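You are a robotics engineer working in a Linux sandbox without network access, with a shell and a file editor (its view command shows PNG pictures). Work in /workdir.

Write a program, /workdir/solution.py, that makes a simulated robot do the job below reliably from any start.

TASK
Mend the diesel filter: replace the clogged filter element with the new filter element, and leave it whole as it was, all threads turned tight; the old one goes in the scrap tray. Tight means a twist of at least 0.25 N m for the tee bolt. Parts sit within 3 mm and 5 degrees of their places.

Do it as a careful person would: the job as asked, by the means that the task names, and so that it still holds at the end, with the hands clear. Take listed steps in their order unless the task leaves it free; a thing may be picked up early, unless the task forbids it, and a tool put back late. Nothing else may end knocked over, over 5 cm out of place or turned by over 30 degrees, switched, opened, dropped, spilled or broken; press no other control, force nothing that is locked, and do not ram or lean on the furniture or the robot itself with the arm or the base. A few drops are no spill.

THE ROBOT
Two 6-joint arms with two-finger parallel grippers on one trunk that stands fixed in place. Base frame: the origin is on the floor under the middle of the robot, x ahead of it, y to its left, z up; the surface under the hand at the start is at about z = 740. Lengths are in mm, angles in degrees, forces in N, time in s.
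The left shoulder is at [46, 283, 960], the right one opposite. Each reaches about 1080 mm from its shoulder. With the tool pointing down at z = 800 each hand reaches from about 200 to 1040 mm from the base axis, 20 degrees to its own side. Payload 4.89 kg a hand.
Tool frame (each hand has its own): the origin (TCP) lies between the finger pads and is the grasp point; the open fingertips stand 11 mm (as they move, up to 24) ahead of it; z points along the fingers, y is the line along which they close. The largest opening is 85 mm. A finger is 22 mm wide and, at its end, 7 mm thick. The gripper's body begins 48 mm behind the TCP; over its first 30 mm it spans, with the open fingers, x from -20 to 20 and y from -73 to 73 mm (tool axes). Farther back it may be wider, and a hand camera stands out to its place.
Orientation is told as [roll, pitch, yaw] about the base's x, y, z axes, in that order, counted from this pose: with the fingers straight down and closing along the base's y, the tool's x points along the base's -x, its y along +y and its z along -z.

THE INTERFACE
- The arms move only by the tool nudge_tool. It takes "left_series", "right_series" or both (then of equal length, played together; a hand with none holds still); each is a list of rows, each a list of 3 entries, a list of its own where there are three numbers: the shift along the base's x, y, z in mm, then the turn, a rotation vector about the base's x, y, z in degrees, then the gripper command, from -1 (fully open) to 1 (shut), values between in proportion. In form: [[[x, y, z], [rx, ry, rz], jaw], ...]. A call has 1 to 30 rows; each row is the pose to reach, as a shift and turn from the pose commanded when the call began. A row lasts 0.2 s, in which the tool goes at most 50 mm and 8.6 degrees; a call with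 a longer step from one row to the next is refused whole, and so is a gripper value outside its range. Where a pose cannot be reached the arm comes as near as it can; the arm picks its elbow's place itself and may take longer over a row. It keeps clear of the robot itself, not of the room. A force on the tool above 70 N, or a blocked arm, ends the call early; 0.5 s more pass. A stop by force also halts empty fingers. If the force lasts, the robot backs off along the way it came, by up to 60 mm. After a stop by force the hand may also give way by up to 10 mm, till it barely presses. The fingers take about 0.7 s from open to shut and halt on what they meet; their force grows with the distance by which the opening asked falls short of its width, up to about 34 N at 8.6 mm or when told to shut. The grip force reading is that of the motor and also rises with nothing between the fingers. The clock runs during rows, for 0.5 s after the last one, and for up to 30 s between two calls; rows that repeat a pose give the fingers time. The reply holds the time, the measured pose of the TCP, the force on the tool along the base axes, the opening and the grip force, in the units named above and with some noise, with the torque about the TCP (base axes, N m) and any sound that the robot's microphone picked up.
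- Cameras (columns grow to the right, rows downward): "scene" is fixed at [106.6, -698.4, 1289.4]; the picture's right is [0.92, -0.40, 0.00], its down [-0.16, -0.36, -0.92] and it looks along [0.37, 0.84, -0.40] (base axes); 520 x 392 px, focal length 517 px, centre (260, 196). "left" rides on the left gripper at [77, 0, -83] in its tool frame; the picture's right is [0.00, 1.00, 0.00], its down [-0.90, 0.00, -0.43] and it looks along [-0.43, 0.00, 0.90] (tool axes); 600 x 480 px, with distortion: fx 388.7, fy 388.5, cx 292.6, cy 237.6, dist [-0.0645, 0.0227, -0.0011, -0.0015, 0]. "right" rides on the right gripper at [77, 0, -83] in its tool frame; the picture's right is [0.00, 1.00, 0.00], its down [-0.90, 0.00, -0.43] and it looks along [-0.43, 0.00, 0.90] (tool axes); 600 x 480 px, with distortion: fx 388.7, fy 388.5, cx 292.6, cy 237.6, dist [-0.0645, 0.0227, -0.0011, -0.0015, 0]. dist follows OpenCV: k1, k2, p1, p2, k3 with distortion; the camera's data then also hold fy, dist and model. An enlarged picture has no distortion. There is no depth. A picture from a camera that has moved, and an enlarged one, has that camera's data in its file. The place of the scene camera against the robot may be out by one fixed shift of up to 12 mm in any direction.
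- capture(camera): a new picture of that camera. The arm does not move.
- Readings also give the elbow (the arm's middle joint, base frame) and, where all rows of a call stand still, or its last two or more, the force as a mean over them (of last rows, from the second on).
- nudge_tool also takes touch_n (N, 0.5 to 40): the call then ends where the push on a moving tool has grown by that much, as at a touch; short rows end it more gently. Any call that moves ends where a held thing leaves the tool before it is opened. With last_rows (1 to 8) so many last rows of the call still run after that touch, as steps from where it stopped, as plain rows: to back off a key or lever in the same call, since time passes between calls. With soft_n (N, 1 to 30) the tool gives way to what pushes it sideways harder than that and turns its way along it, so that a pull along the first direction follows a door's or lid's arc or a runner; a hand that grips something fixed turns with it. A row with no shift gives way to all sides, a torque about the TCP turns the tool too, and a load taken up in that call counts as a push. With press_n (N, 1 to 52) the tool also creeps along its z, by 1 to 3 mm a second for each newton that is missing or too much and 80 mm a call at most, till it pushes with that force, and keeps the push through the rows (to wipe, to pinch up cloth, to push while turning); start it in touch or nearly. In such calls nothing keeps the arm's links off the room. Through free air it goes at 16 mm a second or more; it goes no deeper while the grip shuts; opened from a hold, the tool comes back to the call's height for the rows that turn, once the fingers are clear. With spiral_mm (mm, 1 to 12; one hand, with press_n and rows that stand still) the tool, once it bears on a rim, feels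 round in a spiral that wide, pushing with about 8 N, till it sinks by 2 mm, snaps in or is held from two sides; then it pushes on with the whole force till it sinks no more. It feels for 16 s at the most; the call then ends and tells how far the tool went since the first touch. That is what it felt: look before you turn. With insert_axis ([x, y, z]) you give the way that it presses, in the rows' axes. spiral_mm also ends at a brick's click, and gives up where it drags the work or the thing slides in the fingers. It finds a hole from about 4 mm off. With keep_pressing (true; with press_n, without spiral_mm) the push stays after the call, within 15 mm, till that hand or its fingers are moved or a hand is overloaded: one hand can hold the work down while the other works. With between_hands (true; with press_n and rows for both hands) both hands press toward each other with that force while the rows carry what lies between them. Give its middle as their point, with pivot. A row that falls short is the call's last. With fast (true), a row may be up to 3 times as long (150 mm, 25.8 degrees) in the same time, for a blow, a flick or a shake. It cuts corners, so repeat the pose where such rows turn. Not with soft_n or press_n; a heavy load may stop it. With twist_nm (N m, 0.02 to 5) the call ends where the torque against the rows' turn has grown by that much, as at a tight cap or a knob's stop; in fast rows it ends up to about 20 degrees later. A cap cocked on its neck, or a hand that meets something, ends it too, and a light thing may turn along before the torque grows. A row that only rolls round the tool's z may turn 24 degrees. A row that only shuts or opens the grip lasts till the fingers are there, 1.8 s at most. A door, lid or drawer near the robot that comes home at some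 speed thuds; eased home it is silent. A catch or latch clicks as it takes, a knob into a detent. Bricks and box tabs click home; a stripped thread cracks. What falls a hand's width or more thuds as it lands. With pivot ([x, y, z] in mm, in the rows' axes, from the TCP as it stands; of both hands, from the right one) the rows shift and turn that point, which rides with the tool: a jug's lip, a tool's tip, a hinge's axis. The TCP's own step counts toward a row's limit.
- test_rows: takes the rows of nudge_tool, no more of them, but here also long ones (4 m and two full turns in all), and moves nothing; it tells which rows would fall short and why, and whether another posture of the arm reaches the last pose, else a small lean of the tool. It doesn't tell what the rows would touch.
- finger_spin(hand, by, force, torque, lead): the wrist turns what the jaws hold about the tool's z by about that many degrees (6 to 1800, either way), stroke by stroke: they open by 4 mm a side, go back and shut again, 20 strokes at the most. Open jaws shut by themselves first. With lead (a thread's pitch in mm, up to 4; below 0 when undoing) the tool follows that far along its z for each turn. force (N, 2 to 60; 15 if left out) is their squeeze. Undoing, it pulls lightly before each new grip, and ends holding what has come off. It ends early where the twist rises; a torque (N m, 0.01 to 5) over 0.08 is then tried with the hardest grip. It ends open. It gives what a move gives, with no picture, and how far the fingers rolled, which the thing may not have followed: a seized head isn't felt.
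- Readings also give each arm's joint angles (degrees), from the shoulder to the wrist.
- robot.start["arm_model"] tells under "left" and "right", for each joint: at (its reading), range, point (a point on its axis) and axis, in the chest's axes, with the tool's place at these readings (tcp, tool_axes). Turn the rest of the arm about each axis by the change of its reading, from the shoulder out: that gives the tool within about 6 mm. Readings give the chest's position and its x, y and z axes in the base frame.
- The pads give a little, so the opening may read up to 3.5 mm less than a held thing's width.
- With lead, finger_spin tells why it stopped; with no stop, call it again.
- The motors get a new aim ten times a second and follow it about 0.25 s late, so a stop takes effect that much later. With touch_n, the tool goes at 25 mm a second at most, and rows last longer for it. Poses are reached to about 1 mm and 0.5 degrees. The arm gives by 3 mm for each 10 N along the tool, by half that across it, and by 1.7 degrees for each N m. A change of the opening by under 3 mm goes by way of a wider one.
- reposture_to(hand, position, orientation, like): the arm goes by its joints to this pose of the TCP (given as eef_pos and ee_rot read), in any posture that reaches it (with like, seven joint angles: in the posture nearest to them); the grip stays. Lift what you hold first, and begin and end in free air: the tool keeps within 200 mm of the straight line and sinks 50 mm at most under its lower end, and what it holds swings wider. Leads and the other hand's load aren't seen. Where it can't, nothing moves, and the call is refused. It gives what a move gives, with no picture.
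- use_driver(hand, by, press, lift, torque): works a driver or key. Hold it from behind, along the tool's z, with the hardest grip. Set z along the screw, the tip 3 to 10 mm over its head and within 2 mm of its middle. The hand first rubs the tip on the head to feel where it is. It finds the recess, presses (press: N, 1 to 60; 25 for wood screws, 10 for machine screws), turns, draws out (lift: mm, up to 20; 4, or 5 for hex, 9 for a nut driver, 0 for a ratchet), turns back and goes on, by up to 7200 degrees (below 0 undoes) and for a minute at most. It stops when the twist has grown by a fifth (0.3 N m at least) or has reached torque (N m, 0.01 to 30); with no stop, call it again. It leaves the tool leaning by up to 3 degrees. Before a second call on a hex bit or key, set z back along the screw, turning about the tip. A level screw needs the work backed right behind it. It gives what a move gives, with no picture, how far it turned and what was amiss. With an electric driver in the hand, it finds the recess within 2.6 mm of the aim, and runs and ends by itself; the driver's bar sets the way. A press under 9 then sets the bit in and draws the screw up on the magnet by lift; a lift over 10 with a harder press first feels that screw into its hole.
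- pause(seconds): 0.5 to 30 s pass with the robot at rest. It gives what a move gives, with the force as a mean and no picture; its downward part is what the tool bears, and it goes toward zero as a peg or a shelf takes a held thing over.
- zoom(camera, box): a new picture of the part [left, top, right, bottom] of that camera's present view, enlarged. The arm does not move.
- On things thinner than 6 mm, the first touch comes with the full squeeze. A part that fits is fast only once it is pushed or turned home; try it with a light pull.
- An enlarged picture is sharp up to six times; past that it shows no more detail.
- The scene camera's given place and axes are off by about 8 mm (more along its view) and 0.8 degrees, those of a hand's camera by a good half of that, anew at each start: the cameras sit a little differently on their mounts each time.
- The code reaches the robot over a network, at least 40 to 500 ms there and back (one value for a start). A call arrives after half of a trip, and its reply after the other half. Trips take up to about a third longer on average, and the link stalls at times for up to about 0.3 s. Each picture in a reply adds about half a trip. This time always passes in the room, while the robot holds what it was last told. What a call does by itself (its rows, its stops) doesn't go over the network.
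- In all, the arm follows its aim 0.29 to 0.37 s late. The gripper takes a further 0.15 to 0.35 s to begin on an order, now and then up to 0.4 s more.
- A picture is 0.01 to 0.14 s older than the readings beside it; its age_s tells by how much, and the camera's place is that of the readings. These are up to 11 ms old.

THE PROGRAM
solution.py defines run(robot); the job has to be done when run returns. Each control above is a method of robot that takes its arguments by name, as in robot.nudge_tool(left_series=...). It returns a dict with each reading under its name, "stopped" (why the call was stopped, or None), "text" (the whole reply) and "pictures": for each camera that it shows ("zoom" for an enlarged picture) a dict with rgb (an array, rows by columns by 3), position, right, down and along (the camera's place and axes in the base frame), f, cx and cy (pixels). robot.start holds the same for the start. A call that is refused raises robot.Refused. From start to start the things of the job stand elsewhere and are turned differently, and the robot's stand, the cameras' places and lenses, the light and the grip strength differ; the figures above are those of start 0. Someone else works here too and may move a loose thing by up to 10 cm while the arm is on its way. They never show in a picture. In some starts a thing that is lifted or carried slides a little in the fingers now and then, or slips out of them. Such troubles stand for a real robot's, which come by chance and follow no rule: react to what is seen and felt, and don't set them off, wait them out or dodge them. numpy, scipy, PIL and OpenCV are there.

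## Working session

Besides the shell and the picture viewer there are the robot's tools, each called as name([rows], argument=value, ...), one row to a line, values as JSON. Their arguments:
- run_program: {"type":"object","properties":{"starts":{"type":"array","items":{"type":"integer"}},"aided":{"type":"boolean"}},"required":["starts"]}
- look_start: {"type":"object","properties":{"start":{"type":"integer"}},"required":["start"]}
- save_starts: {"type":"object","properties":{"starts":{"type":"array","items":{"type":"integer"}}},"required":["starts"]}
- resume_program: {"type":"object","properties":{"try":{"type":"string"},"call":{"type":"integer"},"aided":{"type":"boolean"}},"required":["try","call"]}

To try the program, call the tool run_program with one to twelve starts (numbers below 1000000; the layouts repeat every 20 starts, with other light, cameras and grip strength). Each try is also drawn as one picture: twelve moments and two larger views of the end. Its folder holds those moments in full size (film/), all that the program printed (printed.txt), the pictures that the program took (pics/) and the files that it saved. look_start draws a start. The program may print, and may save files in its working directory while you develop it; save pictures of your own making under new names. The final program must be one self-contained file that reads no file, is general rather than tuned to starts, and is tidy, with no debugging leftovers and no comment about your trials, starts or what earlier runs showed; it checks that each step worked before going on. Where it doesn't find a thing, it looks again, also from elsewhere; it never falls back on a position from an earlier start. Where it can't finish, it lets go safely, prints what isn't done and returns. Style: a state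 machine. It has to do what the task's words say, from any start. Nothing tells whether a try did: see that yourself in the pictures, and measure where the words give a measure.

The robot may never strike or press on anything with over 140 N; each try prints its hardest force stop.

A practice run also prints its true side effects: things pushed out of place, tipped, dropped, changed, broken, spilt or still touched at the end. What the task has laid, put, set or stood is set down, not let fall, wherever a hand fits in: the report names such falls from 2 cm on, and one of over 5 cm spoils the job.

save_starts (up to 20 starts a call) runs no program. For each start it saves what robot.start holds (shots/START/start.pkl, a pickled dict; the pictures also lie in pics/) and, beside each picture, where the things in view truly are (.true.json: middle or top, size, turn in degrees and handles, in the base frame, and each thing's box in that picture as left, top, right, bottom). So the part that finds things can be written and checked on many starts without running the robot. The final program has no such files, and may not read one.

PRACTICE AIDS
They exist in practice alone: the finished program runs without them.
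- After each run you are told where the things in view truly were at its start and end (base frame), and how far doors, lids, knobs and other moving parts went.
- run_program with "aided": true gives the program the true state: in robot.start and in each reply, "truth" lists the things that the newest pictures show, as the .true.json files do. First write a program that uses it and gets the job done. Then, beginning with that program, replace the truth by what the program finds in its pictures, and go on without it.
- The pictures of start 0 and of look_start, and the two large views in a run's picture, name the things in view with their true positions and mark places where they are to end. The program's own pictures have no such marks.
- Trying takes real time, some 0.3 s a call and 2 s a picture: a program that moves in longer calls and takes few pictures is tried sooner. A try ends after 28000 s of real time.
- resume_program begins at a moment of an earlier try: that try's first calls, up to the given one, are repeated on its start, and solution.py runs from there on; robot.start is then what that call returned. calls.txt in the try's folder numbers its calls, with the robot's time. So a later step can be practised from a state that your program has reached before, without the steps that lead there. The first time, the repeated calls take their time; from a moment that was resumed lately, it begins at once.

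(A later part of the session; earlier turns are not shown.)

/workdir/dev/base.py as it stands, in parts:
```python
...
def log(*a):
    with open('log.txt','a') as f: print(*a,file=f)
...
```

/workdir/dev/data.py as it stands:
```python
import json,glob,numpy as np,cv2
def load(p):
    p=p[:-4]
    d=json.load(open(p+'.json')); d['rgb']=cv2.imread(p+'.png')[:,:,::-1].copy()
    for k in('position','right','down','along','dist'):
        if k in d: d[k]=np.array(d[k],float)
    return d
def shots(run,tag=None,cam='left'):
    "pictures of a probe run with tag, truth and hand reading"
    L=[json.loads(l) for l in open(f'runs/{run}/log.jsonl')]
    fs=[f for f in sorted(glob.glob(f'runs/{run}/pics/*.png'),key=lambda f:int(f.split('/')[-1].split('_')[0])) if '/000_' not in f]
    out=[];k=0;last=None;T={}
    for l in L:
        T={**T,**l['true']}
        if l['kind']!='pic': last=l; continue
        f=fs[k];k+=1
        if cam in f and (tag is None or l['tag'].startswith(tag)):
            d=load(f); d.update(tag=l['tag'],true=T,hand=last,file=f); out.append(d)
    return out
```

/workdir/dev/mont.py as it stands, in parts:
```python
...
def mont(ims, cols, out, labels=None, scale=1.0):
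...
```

View /workdir/view/a.png

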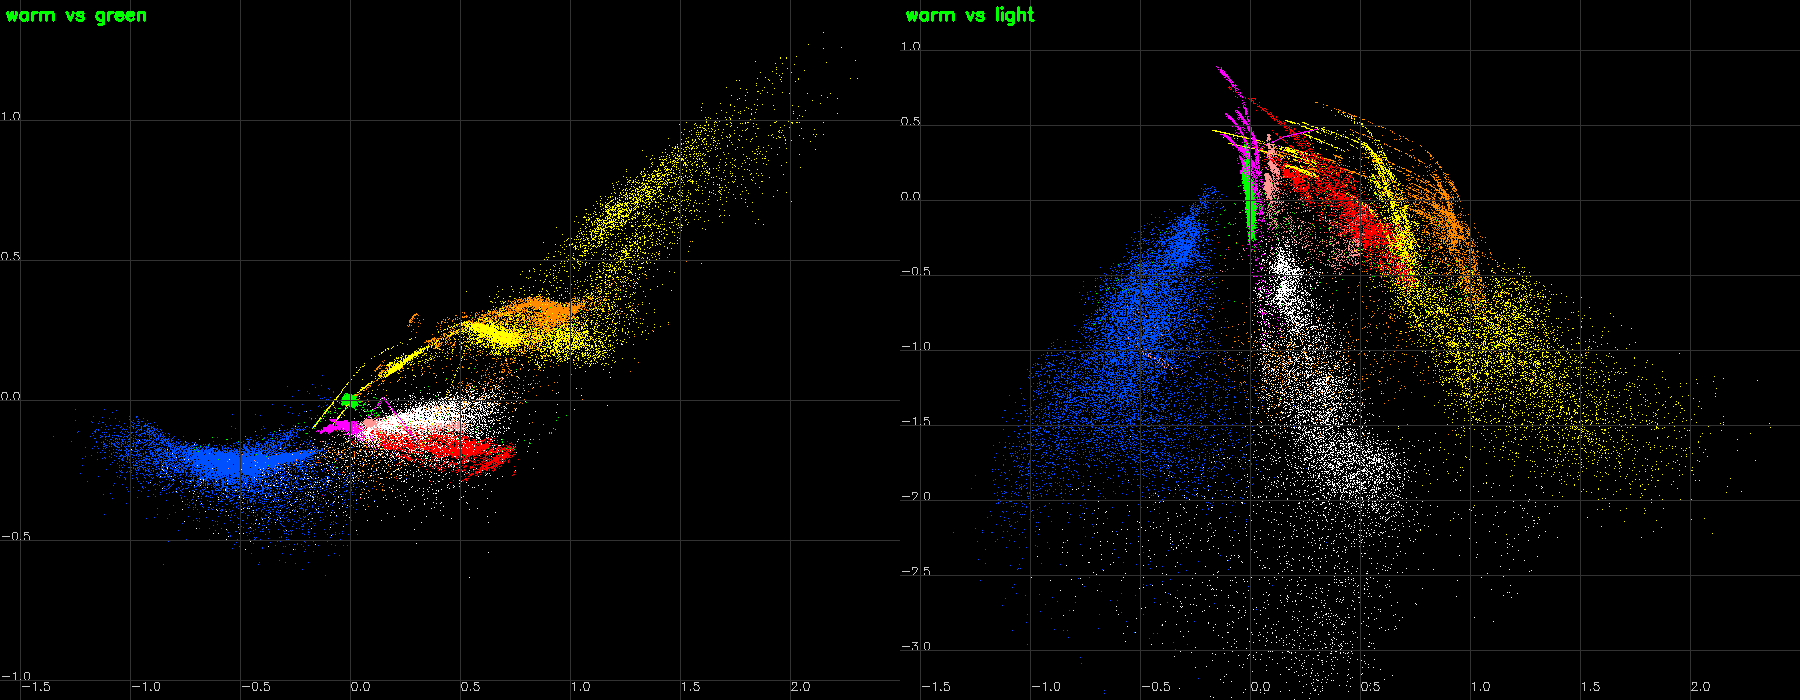

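```bash
cd /workdir; cat > src/a_head.py <<'E'
"""Replaces the clogged element of the diesel filter, with the left hand.

The tee bolt is unscrewed, and the lid is set aside with the loose bolt hanging in it. The
clogged element goes to the scrap tray, the new one into the housing, the lid back on, and the
bolt is screwed down to a measured twist. Things are found by fitting their outlines to pictures
of the hand camera. Lengths are in mm, angles in degrees; a pose is a 4 x 4 matrix.
"""
from collections import Counter, namedtuple
from itertools import product

import cv2
import numpy as np
from scipy import ndimage
from scipy.spatial.transform import Rotation

X, Y, UP = np.eye(3)


# ---------------------------------------------------------------- geometry

def unit(v):
    v = np.asarray(v, float)
    return v / np.maximum(np.linalg.norm(v, axis=-1, keepdims=True), 1e-9)


def shift(x=0.0, y=0.0, z=0.0):
    pose = np.eye(4)
    pose[:3, 3] = x, y, z
    return pose


def turn(x=0.0, y=0.0, z=0.0):
    """The pose that turns by a rotation vector."""
    pose = np.eye(4)
    pose[:3, :3] = cv2.Rodrigues(np.radians([x, y, z]))[0]
    return pose


def inverse(pose):
    return np.linalg.inv(pose)


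def carry(pose, points):
    """Points given in a pose's own axes, in the axes that the pose is given in."""
    return np.asarray(points, float) @ pose[:3, :3].T + pose[:3, 3]


def moved_to(pose, position):
    pose = pose.copy()
    pose[:3, 3] = position
    return pose


def at_height(pose, z):
    return moved_to(pose, [pose[0, 3], pose[1, 3], z])


def rotation_between(a, b):
    return Rotation.from_matrix(b[:3, :3] @ a[:3, :3].T).as_rotvec(degrees=True)


def angle_between(a, b):
    return float(np.degrees(np.arccos(np.clip(unit(a) @ unit(b), -1, 1))))


def swing(a, b):
    """The shortest turn that takes direction a to direction b."""
    axis = np.cross(a, b)
    if np.linalg.norm(axis) < 1e-6:
        axis = np.cross(a, X if abs(a[0]) < 0.9 else Y)
    return turn(*unit(axis) * angle_between(a, b))


def tilt(pose):
    return angle_between(pose[:3, 2], UP)


def heading(v):
    return float(np.degrees(np.arctan2(v[1], v[0])))


def wrap(angle, period=360.0):
    return (angle + period / 2) % period - period / 2


def apart(a, b):
    """The distance between two poses, seen from above."""
    return float(np.linalg.norm(a[:2, 3] - b[:2, 3]))


def ramp(value, zero, one):
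    return np.clip((value - zero) / (one - zero), 0, 1)
E
cat > src/b_shapes.py <<'E'


# ---------------------------------------------------------------- shapes

class Body:
    """A profile of (height, radius) corners, swept round an axis or round a rectangular core."""

    CELL, RIM = 0.25, 8.0

    def __init__(self, profile, colour=None, creases=(), core=(0, 0), pose=np.eye(4)):
        self.profile = np.array(profile, float)
        self.colour, self.core, self.pose = colour, np.array(core, float), pose
        self.sides = np.roll(self.profile, -1, axis=0) - self.profile
        self.normals = unit(self.sides[:, ::-1] * [-1, 1])
        self._make_distances()
        self._make_rings(creases)

    def _make_distances(self):
        self.low = np.array([self.profile[:, 0].min() - self.RIM, -self.RIM])
        self.high = self.profile.max(axis=0) + self.RIM
        corners = np.where((self.profile == 0) & [False, True], -self.RIM, self.profile)
        solid = np.zeros(((self.high - self.low) / self.CELL).astype(int) + 2, np.uint8)
        cells = np.rint((corners - self.low) / self.CELL).astype(np.int32)
        cv2.fillPoly(solid, [cells[:, ::-1].copy()], 1)
        self.distances = self.CELL * (ndimage.distance_transform_edt(1 - solid)
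                                      - ndimage.distance_transform_edt(solid))

    def _make_rings(self, creases):
        points, outward, corner = [], [], []
        for i, (z, r) in enumerate(self.profile):
            if r == 0:
                continue
            count = 4 * int(np.clip(r / 2, 4, 14))
            angles = (np.arange(count) + 0.5) * 2 * np.pi / count
            spokes = [(np.sign(n) * self.core, n) for n in np.c_[np.cos(angles), np.sin(angles)]]
            if self.core.any():
                spokes += [((n + t * n[::-1]) * self.core, n) for t in np.linspace(-1, 1, 14)
                           for n in np.array([[1, 0], [0, 1], [-1, 0], [0, -1]])]
            points += [[*(foot + r * n), z] for foot, n in spokes]
            outward += [[*n, 0] for _, n in spokes]
            corner += [i] * len(spokes)
        self.points, self.outward, self.corner = map(np.array, (points, outward, corner))
        self.crease = np.isin(self.corner, creases)

    def distance(self, points):
        """The signed distance of points, given in the body's axes, from its surface."""
        radius = np.linalg.norm(np.maximum(abs(points[..., :2]) - self.core, 0), axis=-1)
        place = np.stack([points[..., 2], radius], axis=-1)
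        near = np.clip(place, self.low, self.high)
        cell = np.rint((near - self.low) / self.CELL).astype(int)
        return self.distances[cell[..., 0], cell[..., 1]] + np.linalg.norm(place - near, axis=-1)

    def outline(self, eye):
        """Points on the edges that face an eye: where, their outward way, and which are contours."""
        sight = unit(eye - self.points)
        before, after = (n[:, :1] * UP + n[:, 1:] * self.outward
                         for n in (self.normals[self.corner - 1], self.normals[self.corner]))
        facing = [(n * sight).sum(axis=1) > 0 for n in (before, after)]
        convex = (self.normals[self.corner - 1] * self.sides[self.corner]).sum(axis=1) < 0
        contour = (facing[0] != facing[1]) & convex
        shown = contour | (facing[0] & facing[1] & self.crease)
        across = unit(np.cross(np.cross(UP, self.outward), sight))
        across *= np.where((across * (before + after)).sum(axis=1, keepdims=True) < 0, -1, 1)
        points, ways, contours = [self.points[shown]], [across[shown]], [contour[shown]]
        reach, bearing = max(np.hypot(*eye[:2]), 1e-6), np.arctan2(eye[1], eye[0])
        for (z, r), (dz, dr) in zip(self.profile, self.sides):
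            if dz > 8 and dr == 0 and r < reach and not self.core.any():
                heights = z + np.arange(2, dz - 1, 3.0)
                for angle in bearing + np.arccos(r / reach) * np.array([-1, 1]):
                    way = np.tile([np.cos(angle), np.sin(angle), 0], (len(heights), 1))
                    points.append(r * way + heights[:, None] * UP)
                    ways.append(way)
                    contours.append(np.ones(len(heights), bool))
        return np.vstack(points), np.vstack(ways), np.concatenate(contours)


class Thing(namedtuple("Thing", "shape pose")):
    """A shape, which is a tuple of bodies, at a pose."""

    def at(self, pose):
        return Thing(self.shape, pose)

    def distance(self, points):
        return np.min([body.distance(carry(inverse(self.pose @ body.pose), points))
                       for body in self.shape], axis=0)

    def points(self):
        return np.vstack([carry(self.pose @ body.pose, body.points) for body in self.shape])


def element_shape(colour):
    return (Body([(-36, 8), (-36, 27), (36, 27), (36, 8)], colour, creases=(1, 2)),)


# Elements and lid have their origin at half height, the bolt under its head with its bar
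# along x. The housing, its board and the tray have theirs on the bench.
NEW, OLD = element_shape("gold"), element_shape("sooty")
LID = (Body([(-36, 34), (-36, 38.5), (-32, 38.5), (-31, 37.2), (13, 37.2), (17, 36), (20, 31.5),
             (20, 17), (36, 17), (36, 5), (16, 5), (16, 34)], "blue", creases=(8,)),)
BOLT = (Body([(0, 0), (0, 11), (23, 11), (24, 10), (24, 0)], "gold"),
        Body([(-27, 0), (-27, 4), (-26, 5), (26, 5), (27, 4), (27, 0)], "gold",
             pose=shift(z=16) @ turn(y=90)),
        Body([(-82, 0), (-82, 4), (0, 4), (0, 0)]))
HOUSING = (Body([(35, 0), (35, 25), (72, 43.5), (108, 43.5), (108, 40), (104, 40), (104, 29),
                 (80, 29), (80, 7), (104, 7), (104, 0)]),)
FITTINGS = (Body([(12, 0), (12, 10), (52, 10), (52, 0)], pose=shift(-50, 65)),
            Body([(12, 0), (12, 2), (100, 2), (100, 0)], core=(0, 38), pose=shift(x=46)),
            *(Body([(43, 0), (43, 8), (67, 8), (67, 0)], pose=shift(z=90) @ turn(x=side))
              for side in (-90, 90)))
BOARD = (Body([(0, 0), (0, 2), (10.5, 2), (12, 0.5), (12, 0)], "solid", core=(68, 98)),)
TRAY = (Body([(0, 0), (0, 9), (24, 12), (25, 11), (24, 10), (4, 7), (4, 0)], "steel", core=(48, 48)),)

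HALF = 36.0                 # half the height of an element, and of the lid
HEAD = 24.0                 # the height of the bolt's head
ELEMENT_SEAT = 116.0        # the middle of a seated element, over the bench
LID_SEAT = 140.0            # the middle of the seated lid, over the bench
RIM_TOP = 108.0             # the housing's rim, over the bench
BOARD_TOP = 12.0
TRAY_FLOOR = 4.0
THREAD = 8.0                # the length of thread that the bolt is screwed in by
PITCH = 1.25
FULL_OPENING = 85.0


def fingertip(opening):
    """How far the fingertips stand ahead of the TCP."""
    return float(np.interp(opening, [0, 22, 34, 54, 75, 85], [24, 24, 23, 20.5, 15, 11]))


def hand_boxes(opening):
    """The fingers and the gripper's body as (low corner, high corner) in the tool's axes."""
    tip, gap = fingertip(opening), opening / 2
    boxes = [((-20, -73, -78), (20, 73, -48))]
    for side in (-1, 1):
        boxes += [((-11, side * gap, tip - 12), (11, side * (gap + 9), tip)),
                  ((-11, side * gap, tip - 38), (11, side * (gap + 15), tip - 12)),
                  ((-19, side * (gap + 1), -48), (19, side * (gap + 30), tip - 38))]
    return boxes
E
cat > src/c_vision.py <<'E'


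# ---------------------------------------------------------------- pictures

def sample(image, pixels):
    """An image's values at (column, row) places; zero outside of it."""
    flat = pixels.reshape(-1, 2)[:, ::-1].T
    planes = [image] if image.ndim == 2 else cv2.split(image)
    values = np.stack([ndimage.map_coordinates(p, flat, order=1) for p in planes], axis=-1)
    return values.reshape(pixels.shape[:-1] + image.shape[2:])


class View:
    """One picture without distortion, with its camera and its colours relative to the bench's."""

    def __init__(self, picture, bench_tone=None):
        self.focal = np.array([picture["f"], picture.get("fy", picture["f"])], float)
        self.centre = np.array([picture["cx"], picture["cy"]], float)
        matrix = np.diag([*self.focal, 1.0])
        matrix[:2, 2] = self.centre
        distortion = np.asarray(picture.get("dist", np.zeros(5)), float)
        rgb = cv2.undistort(np.asarray(picture["rgb"], np.float32), matrix, distortion)
        self.rgb = cv2.GaussianBlur(rgb, (0, 0), 0.7)
        self.told = shift(*picture["position"])
        axes = np.array([picture["right"], picture["down"], picture["along"]], float).T
        self.told[:3, :3] = Rotation.from_matrix(axes).as_matrix()
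        self.pose = self.told
        self.clear = np.zeros(rgb.shape[:2], np.float32)
        self.clear[3:-3, 3:-3] = 1
        red, green, blue = cv2.split(np.log(cv2.GaussianBlur(rgb, (0, 0), 1.2) + 4))
        tones = np.stack([red - blue, 2 * green - red - blue, (red + green + blue) / 3], axis=-1)
        self.bench_tone = self._bench_tone(tones) if bench_tone is None else bench_tone
        self.colours = self._colours(tones - self.bench_tone)

    @staticmethod
    def _bench_tone(tones):
        """The bench is the greenest of the pale tones that fill much of a picture."""
        tones = cv2.blur(tones, (5, 5))[::3, ::3].reshape(-1, 3)
        tones = tones[(tones[:, 2] > np.log(55)) & (tones[:, 2] < np.log(245))]
        counts, warm, green = np.histogram2d(tones[:, 0], tones[:, 1], (50, 50), ((-0.7, 0.55), (-0.15, 0.35)))
        counts = ndimage.gaussian_filter(counts, 1.2)
        peaks = np.argwhere((counts == ndimage.maximum_filter(counts, 5)) & (counts >= 0.2 * counts.max()))
        i, j = peaks[np.argmax(peaks[:, 1])]
        off = np.hypot((tones[:, 0] - warm[i:i + 2].mean()) / 2.5, tones[:, 1] - green[j:j + 2].mean())
        return np.median(tones[np.argsort(off)[:1500]], axis=0)

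    def _colours(self, tones):
        warm, green, light = cv2.split(tones.astype(np.float32))
        glare = ramp(self.rgb[..., :2].min(axis=-1), 235, 250) * ramp(green - 0.55 * warm, -0.09, -0.05)
        bench = ramp(abs(green), 0.07, 0.04) * ramp(abs(warm), 0.2, 0.12) * ramp(light, -1.2, -0.9)
        return {
            "bench": bench,
            "solid": 1 - bench,
            "blue": ramp(warm, -0.1, -0.22) * ramp(green, -0.03, -0.1),
            "gold": np.maximum(ramp(warm, 0.1, 0.25) * ramp(green, 0.03, 0.11), 0.7 * glare),
            "sooty": (ramp(light + 1.1 * np.maximum(warm, 0), 0.05, -0.2) * ramp(warm, -0.15, 0.0)
                      * ramp(green + 0.08 * light, 0.0, -0.06) * ramp(light, -0.1, -0.3)),
            "steel": ramp(green, -0.035, -0.065) * ramp(abs(warm), 0.3, 0.18) * ramp(light, -1.3, -0.9),
        }

    @property
    def eye(self):
        return self.pose[:3, 3]

    def project(self, points):
        local = (points - self.eye) @ self.pose[:3, :3]
        return local[..., :2] / np.maximum(local[..., 2:], 5.0) * self.focal + self.centre

    def scale(self, point):
        """Pixels for each mm at a point."""
        return self.focal[0] / max((point - self.eye) @ self.pose[:3, 2], 30.0)

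    def paint(self, image, points, value):
        corners = np.rint(np.clip(self.project(points), -3000, 3000) * 8).astype(np.int32)
        cv2.fillConvexPoly(image, cv2.convexHull(corners), value, shift=3)

    def hide_fingers(self, tool, opening):
        for box in hand_boxes(opening):
            spans = np.sort(box, axis=0) + [[-2.0], [2.0]]
            self.paint(self.clear, carry(tool, list(product(*spans.T))), 0)

    def sees(self, points, things):
        """Which points lie in the picture, hidden by neither the fingers nor one of the things."""
        seen = sample(self.clear, self.project(points)) > 0.99
        steps = np.r_[2, 4, 7, np.arange(10, 60, 5), np.arange(60, 220, 10)]
        rays = points[:, None] + unit(self.eye - points)[:, None] * steps[:, None]
        for thing in things:
            seen[seen] = thing.distance(rays[seen]).min(axis=1, initial=1) > -0.7
        return seen


# ---------------------------------------------------------------- fitting outlines

class Edges:
    """The edges of one thing in one view: where it should show them, and where they are found."""

    def __init__(self, view, thing, others, reach):
        self.view = view
        covered = np.zeros_like(view.clear)
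        pieces = []
        for body in thing.shape:
            if body.colour:
                pose = thing.pose @ body.pose
                points, ways, contour = body.outline(carry(inverse(pose), view.eye))
                pieces.append((carry(body.pose, points), carry(body.pose, points + ways), contour))
                for i in range(len(body.profile)):
                    band = body.points[(body.corner == i) | (body.corner == i + 1)]
                    if len(band):
                        view.paint(covered, carry(pose, band), 1)
        points, beside, contour = (np.concatenate(p) for p in zip(*pieces))
        pixels = view.project(carry(thing.pose, points))
        ways = unit(view.project(carry(thing.pose, beside)) - pixels)
        outer = contour & (sample(covered, pixels + 3 * ways) < 0.5)
        seen = view.sees(carry(thing.pose, points), [thing, *others])
        seen &= sample(view.clear, pixels + 3 * ways) > 0.99
        self.all_outer = outer.sum()
        self.points, self.ways, self.outer = points[seen], ways[seen], outer[seen]
        self.scale = view.scale(thing.pose[:3, 3])
        self._search(pixels[seen], view.colours[thing.shape[0].colour], max(2.5, reach * self.scale))

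    def _search(self, pixels, colour, reach):
        """Looks across each edge for a sharp step that has the thing's colour on its inner side."""
        steps = np.arange(-int(reach) - 6, int(reach) + 7)
        lines = pixels[:, None] + self.ways[:, None] * steps[:, None]
        rgb = sample(self.view.rgb, lines)
        slope = np.linalg.norm(np.gradient(rgb, axis=1), axis=-1)
        sharp = slope / (slope + 2 + 0.04 * rgb.mean(axis=-1))
        own = ndimage.uniform_filter1d(sample(colour, lines), 3, axis=1)
        inner, beyond = np.roll(own, 3, axis=1), np.roll(own, -3, axis=1)
        likely = np.where(self.outer[:, None], (0.1 + inner) * (1.25 - beyond), 0.1 + np.maximum(inner, beyond))
        peak = (slope >= np.roll(slope, 1, axis=1)) & (slope >= np.roll(slope, -1, axis=1))
        merit = sharp * likely * peak * sample(self.view.clear, lines) * (abs(steps) <= reach)
        best = np.clip(np.argmax(merit * np.exp(-0.5 * (steps / reach) ** 2), axis=1), 1, len(steps) - 2)
        rows = np.arange(len(best))
        left, top, right = (slope[rows, best + k] for k in (-1, 0, 1))
        self.off = steps[best] + np.clip(0.5 * (right - left) / np.maximum(2 * top - left - right, 1e-3), -1, 1)
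        self.found = pixels + self.ways * self.off[:, None]
        self.merit = np.minimum(merit[rows, best], 1.0)

    def misses(self, pose):
        return ((self.view.project(carry(pose, self.points)) - self.found) * self.ways).sum(axis=1)

    def hits(self):
        """How many points of the outer edge are where they should be."""
        near = abs(self.off) < 1.0 + 0.7 * self.scale
        return float((near * ramp(self.merit, 0.15, 0.45))[self.outer].sum())


Fit = namedtuple("Fit", "thing support shown")
COARSE, FINE = (14, 10, 7, 5), (3, 2, 1.2, 1.2)


def fit_things(model, spread, views, others=(), reaches=COARSE + FINE):
    """Fits the numbers x of model(x), a list of things, to the views; spread is how far each may stray.

    Gives x, and for each thing the share of its visible outline that the pictures bear out and
    the share of its outline that is visible."""
    spread = np.asarray(spread, float)
    x, free = np.zeros(len(spread)), np.flatnonzero(spread)

    def edges_of(things, reach):
        return [[Edges(view, thing, [*things[:i], *things[i + 1:], *others], reach) for view in views]
                for i, thing in enumerate(things)]

    def misses(x, edges):
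        return np.concatenate([e.misses(thing.pose) for thing, row in zip(model(x), edges) for e in row])

    for reach in reaches:
        edges = edges_of(model(x), reach)
        flat = [e for row in edges for e in row]
        merit = np.concatenate([e.merit * np.where(e.outer, 1, 0.7 if reach < 4 else 0.2) for e in flat])
        slack = np.concatenate([np.full(len(e.off), max(0.5, 0.3 * reach * e.scale)) for e in flat])
        miss = misses(x, edges)
        slopes = np.stack([(misses(x + 0.01 * np.eye(len(x))[i], edges) - miss) / 0.01 for i in free], axis=1)
        step = np.zeros(len(free))
        for widen in (3, 2, 1, 1, 1):
            weight = merit / (slack ** 2 + ((miss + slopes @ step) / widen) ** 2)
            normal = slopes.T @ (slopes * weight[:, None]) + np.diag(spread[free] ** -2)
            step = -np.linalg.solve(normal, slopes.T @ (weight * miss) + x[free] / spread[free] ** 2)
        x[free] += step
    things, fits = model(x), []
    for thing, row in zip(things, edges_of(things, 2.5)):
        shown = sum(e.outer.sum() for e in row)
        fits.append(Fit(thing, sum(e.hits() for e in row) / max(shown, 12),
                        shown / max(sum(e.all_outer for e in row), 1)))
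    return x, fits


def nudged(pose, x):
    """A pose shifted by x[:3] and turned in its place by x[3:], in the base's axes."""
    return moved_to(turn(*x[3:6]) @ pose, pose[:3, 3] + x[:3])


def fit_thing(thing, spread, views, others=(), reaches=COARSE + FINE):
    return fit_things(lambda x: [thing.at(nudged(thing.pose, x))], spread, views, others, reaches)[1][0]


def blobs(views, colour, radius, heights, middle, span, count):
    """The likeliest places for a lump of one colour and of about this radius, best first."""
    steps = np.arange(-span, span + 1, 5.0)
    grid = np.stack(np.meshgrid(middle[0] + steps, middle[1] + steps, heights, indexing="ij"), axis=-1)
    angles = np.arange(8) * np.pi / 4
    total, weights = 0.0, 0.0
    for view in views:
        sight = unit(grid - view.eye)
        across = unit(np.cross(sight, view.pose[:3, 0]))
        ring = (np.cos(angles)[:, None] * across[..., None, :]
                + np.sin(angles)[:, None] * np.cross(sight, across)[..., None, :])
        image = cv2.blur(view.colours[colour] * view.clear, (7, 7))
        core, edge, beyond = (sample(image, view.project(grid[..., None, :] + k * radius * ring)).mean(axis=-1)
                              for k in (0.45, 0.85, 1.7))
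        seen = sample(view.clear, view.project(grid))
        total, weights = total + seen * (0.4 * core + 0.6 * edge - 0.7 * beyond), weights + seen
    score = ndimage.gaussian_filter(total / (weights + 0.2), (1, 1, 0))
    peaks = (score == ndimage.maximum_filter(score, (7, 7, 2 * len(heights) + 1))) & (score > 0.2)
    return grid[peaks][np.argsort(-score[peaks])[:count]]


def bar_heading(views, pose):
    """The turn about its own axis that lays the bar of a bolt at this pose on the brass in the views."""
    angles = np.arange(-90, 90, 3.0)
    bar = [(x, y, 16) for x in (-25, -21, -17, 17, 21, 25) for y in (-3, 0, 3)]
    points = np.array([carry(pose @ turn(z=angle), bar) for angle in angles])
    brass = sum(sample(view.colours["gold"] * view.clear, view.project(points)).mean(axis=1) for view in views)
    return angles[np.argmax(ndimage.gaussian_filter1d(brass, 2, mode="wrap"))]
E
cat > dev/draw.py <<'E'
def draw(view,things,others=(),crop=None,k=2):
    im=cv2.resize(np.clip(view.rgb,0,255).astype(np.uint8)[:,:,::-1],None,fx=k,fy=k,interpolation=cv2.INTER_CUBIC).copy()
    cs,_=cv2.findContours(cv2.resize(view.clear,None,fx=k,fy=k).astype(np.uint8),cv2.RETR_LIST,cv2.CHAIN_APPROX_NONE); cv2.drawContours(im,cs,-1,(255,0,255),1)
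    for i,t in enumerate(things):
        e=Edges(view,t,[*things[:i],*things[i+1:],*others],2.5)
        for p,o,off,m in zip(view.project(carry(t.pose,e.points)),e.outer,e.off,e.merit):
            good=abs(off)<1+0.7*e.scale and m>0.3
            cv2.circle(im,tuple(np.rint((p+.5)*k-.5).astype(int).tolist()),1 if k>1 else 1,((0,255,0) if o else (255,255,0)) if good else (0,0,255),-1)
    if crop:
        c=(view.project(things[0].pose[:3,3])*k).astype(int); im=cv2.getRectSubPix(im,(crop,crop),(int(c[0]),int(c[1])))
    return im
E
cat > dev/lib.py <<'E'
import sys,time,pickle,glob; sys.path.insert(0,'dev')
from data import *; from mont import mont
for f in sorted(glob.glob('src/*.py')): exec(compile(open(f).read(),f,'exec'))
exec(open('dev/draw.py').read())
np.set_printoptions(precision=2,suppress=True,linewidth=200)
def toolpose(h):
    T=shift(*h['left_eef_pos']); T[:3,:3]=Rotation.from_euler('xyz',h['left_ee_rot'],degrees=True).as_matrix()@np.diag([-1.,1,-1]); return T
E
cat > dev/t_cal2.py <<'E'
exec(open('dev/lib.py').read())
M0=pickle.load(open('dev/mounts.pkl','rb')); M={}; ims=[]
for s in range(1,13):
    t0=time.time()
    S=shots(f'010_start{s}','cal'); v0=View(S[0]); V=[View(p,v0.bench_tone) for p in S]
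    for v,p in zip(V,S): v.hide_fingers(toolpose(p['hand']),85)
    F=np.array(S[0]['true']['lid'][0])
    b=blobs(V[:1],'blue',36,[875],F+20,120,3)
    f=fit_thing(Thing(LID,shift(*b[0][:2],880)),[20,20,0,0,0,0],V[:1],[Thing(HOUSING,shift(*b[0][:2],740))])
    base=f.thing.pose@shift(z=-LID_SEAT); bar=bar_heading(V,base@shift(z=LID_SEAT+HALF))
    def model(x):
        for v in V: v.pose=v.told@shift(*x[:3])@turn(*x[3:6])
        foot=base@shift(*x[6:9])
        return [Thing(LID,foot@shift(z=LID_SEAT)),Thing(BOLT,foot@shift(z=LID_SEAT+HALF)@turn(z=bar+x[9])),Thing(BOARD,foot@turn(z=x[10]))]
    x,fits=fit_things(model,[5,5,5,.6,.6,.6,15,15,10,15,10],V,[Thing(HOUSING,base)],(12,8,6,4,3,2,1.2,1.2,1))
    print(s,(base[:3,3]-F)[:2],round(f.support,2),x[:6],x[:6]-M0[s],fits[0].thing.pose[:3,3]-F,round(bar+x[9],1),round(x[10],1),np.array([f.support for f in fits]),round(time.time()-t0,1))
    M[s]=(x[:6],v0.bench_tone)
    if s<=6: ims.append(draw(V[s%5],[f.thing for f in fits],[Thing(HOUSING,fits[2].thing.pose)],600))
mont(ims,3,'view/a.png'); pickle.dump(M,open('dev/mounts2.pkl','wb'))
E
python3 dev/t_cal2.py
```

```text
1 [1.11 2.02] 0.77 [-0.36  0.05 -8.21 -0.03 -0.31 -0.49] [ 0.84 -1.86 -1.59 -0.25 -0.12 -0.02] [-0.02  0.16  0.96] -90.3 -0.2 [0.78 0.73 0.95] 0.8
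2 [-1.41 -2.63] 0.84 [ 1.02  3.43  2.87  0.29  0.28 -0.28] [ 0.18 -0.42 -0.64 -0.07 -0.04  0.07] [ 0.21 -0.49  0.88] -90.0 0.0 [0.83 0.76 0.92] 0.8
3 [2.06 0.68] 0.65 [-0.89  1.34 -6.92  0.32  0.02  0.42] [-0.48  0.32 -0.73  0.03  0.06 -0.  ] [ 0.43 -0.11  0.12] -90.0 -0.1 [0.81 0.78 0.88] 0.7
4 [-4.87  5.72] 0.69 [-3.28  0.91  0.44 -0.65 -0.55  0.36] [ 0.05 -0.55 -1.87 -0.08  0.01 -0.07] [-0.05  0.01 -0.13] -90.0 0.0 [0.78 0.78 0.93] 0.7
5 [1.37 1.05] 0.66 [ 1.25 -1.76 -8.25 -0.29 -0.39 -0.86] [ 0.07 -0.21 -1.71 -0.03  0.    0.02] [ 0.38 -0.1  -0.3 ] -90.1 -0.0 [0.8  0.76 0.92] 0.7
6 [-4.41  3.64] 0.84 [-5.86  3.11  0.79 -0.12  0.4  -0.12] [-1.4  -0.61 -2.64 -0.12  0.23 -0.09] [-0.42 -0.06  0.58] -90.2 -0.1 [0.85 0.8  0.98] 0.7
7 [-8.1  -4.84] 0.64 [ 1.7   5.14 -4.09 -0.64  0.36 -0.15] [-0.06 -0.36 -1.47 -0.05  0.03  0.03] [ 0.06 -0.59  0.32] 89.8 -0.2 [0.81 0.74 0.94] 0.7
8 [-5.5   0.06] 0.74 [-0.68  2.67  7.51 -0.44  0.02  0.65] [-2.83 -1.26 -0.2  -0.15  0.45 -0.15] [0.17 0.03 0.81] -90.1 -0.0 [0.82 0.77 0.95] 0.7
9 [ 2.2  -2.93] 0.81 [ 3.85 -2.68 -8.79 -0.23 -0.35 -0.03] [-0.21 -0.33 -1.3  -0.08  0.05 -0.07] [ 0.06 -0.06 -0.16] -90.0 0.1 [0.78 0.79 0.93] 0.7
10 [-0.26 -3.38] 0.7 [ 2.96 -1.03 -2.17 -0.33  0.04 -0.3 ] [-0.34 -0.64 -0.86 -0.06  0.1  -0.15] [ 0.2  -0.47  0.29] -89.8 0.3 [0.82 0.77 0.95] 0.7
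11 [ 0.07 -5.04] 0.68 [ 3.49  0.81 -4.34  0.01  0.13  0.14] [ 0.22 -0.88 -1.31 -0.13 -0.05  0.17] [ 0.14 -0.47  0.38] -90.0 -0.1 [0.78 0.73 0.91] 0.7
12 [-0.76 -4.72] 0.81 [ 3.67 -1.01  4.65 -0.24  0.17  0.14] [ 0.04 -0.55 -1.14 -0.08  0.02 -0.05] [-0.01 -0.03 -0.  ] -89.9 0.1 [0.83 0.8  0.93] 0.7
```

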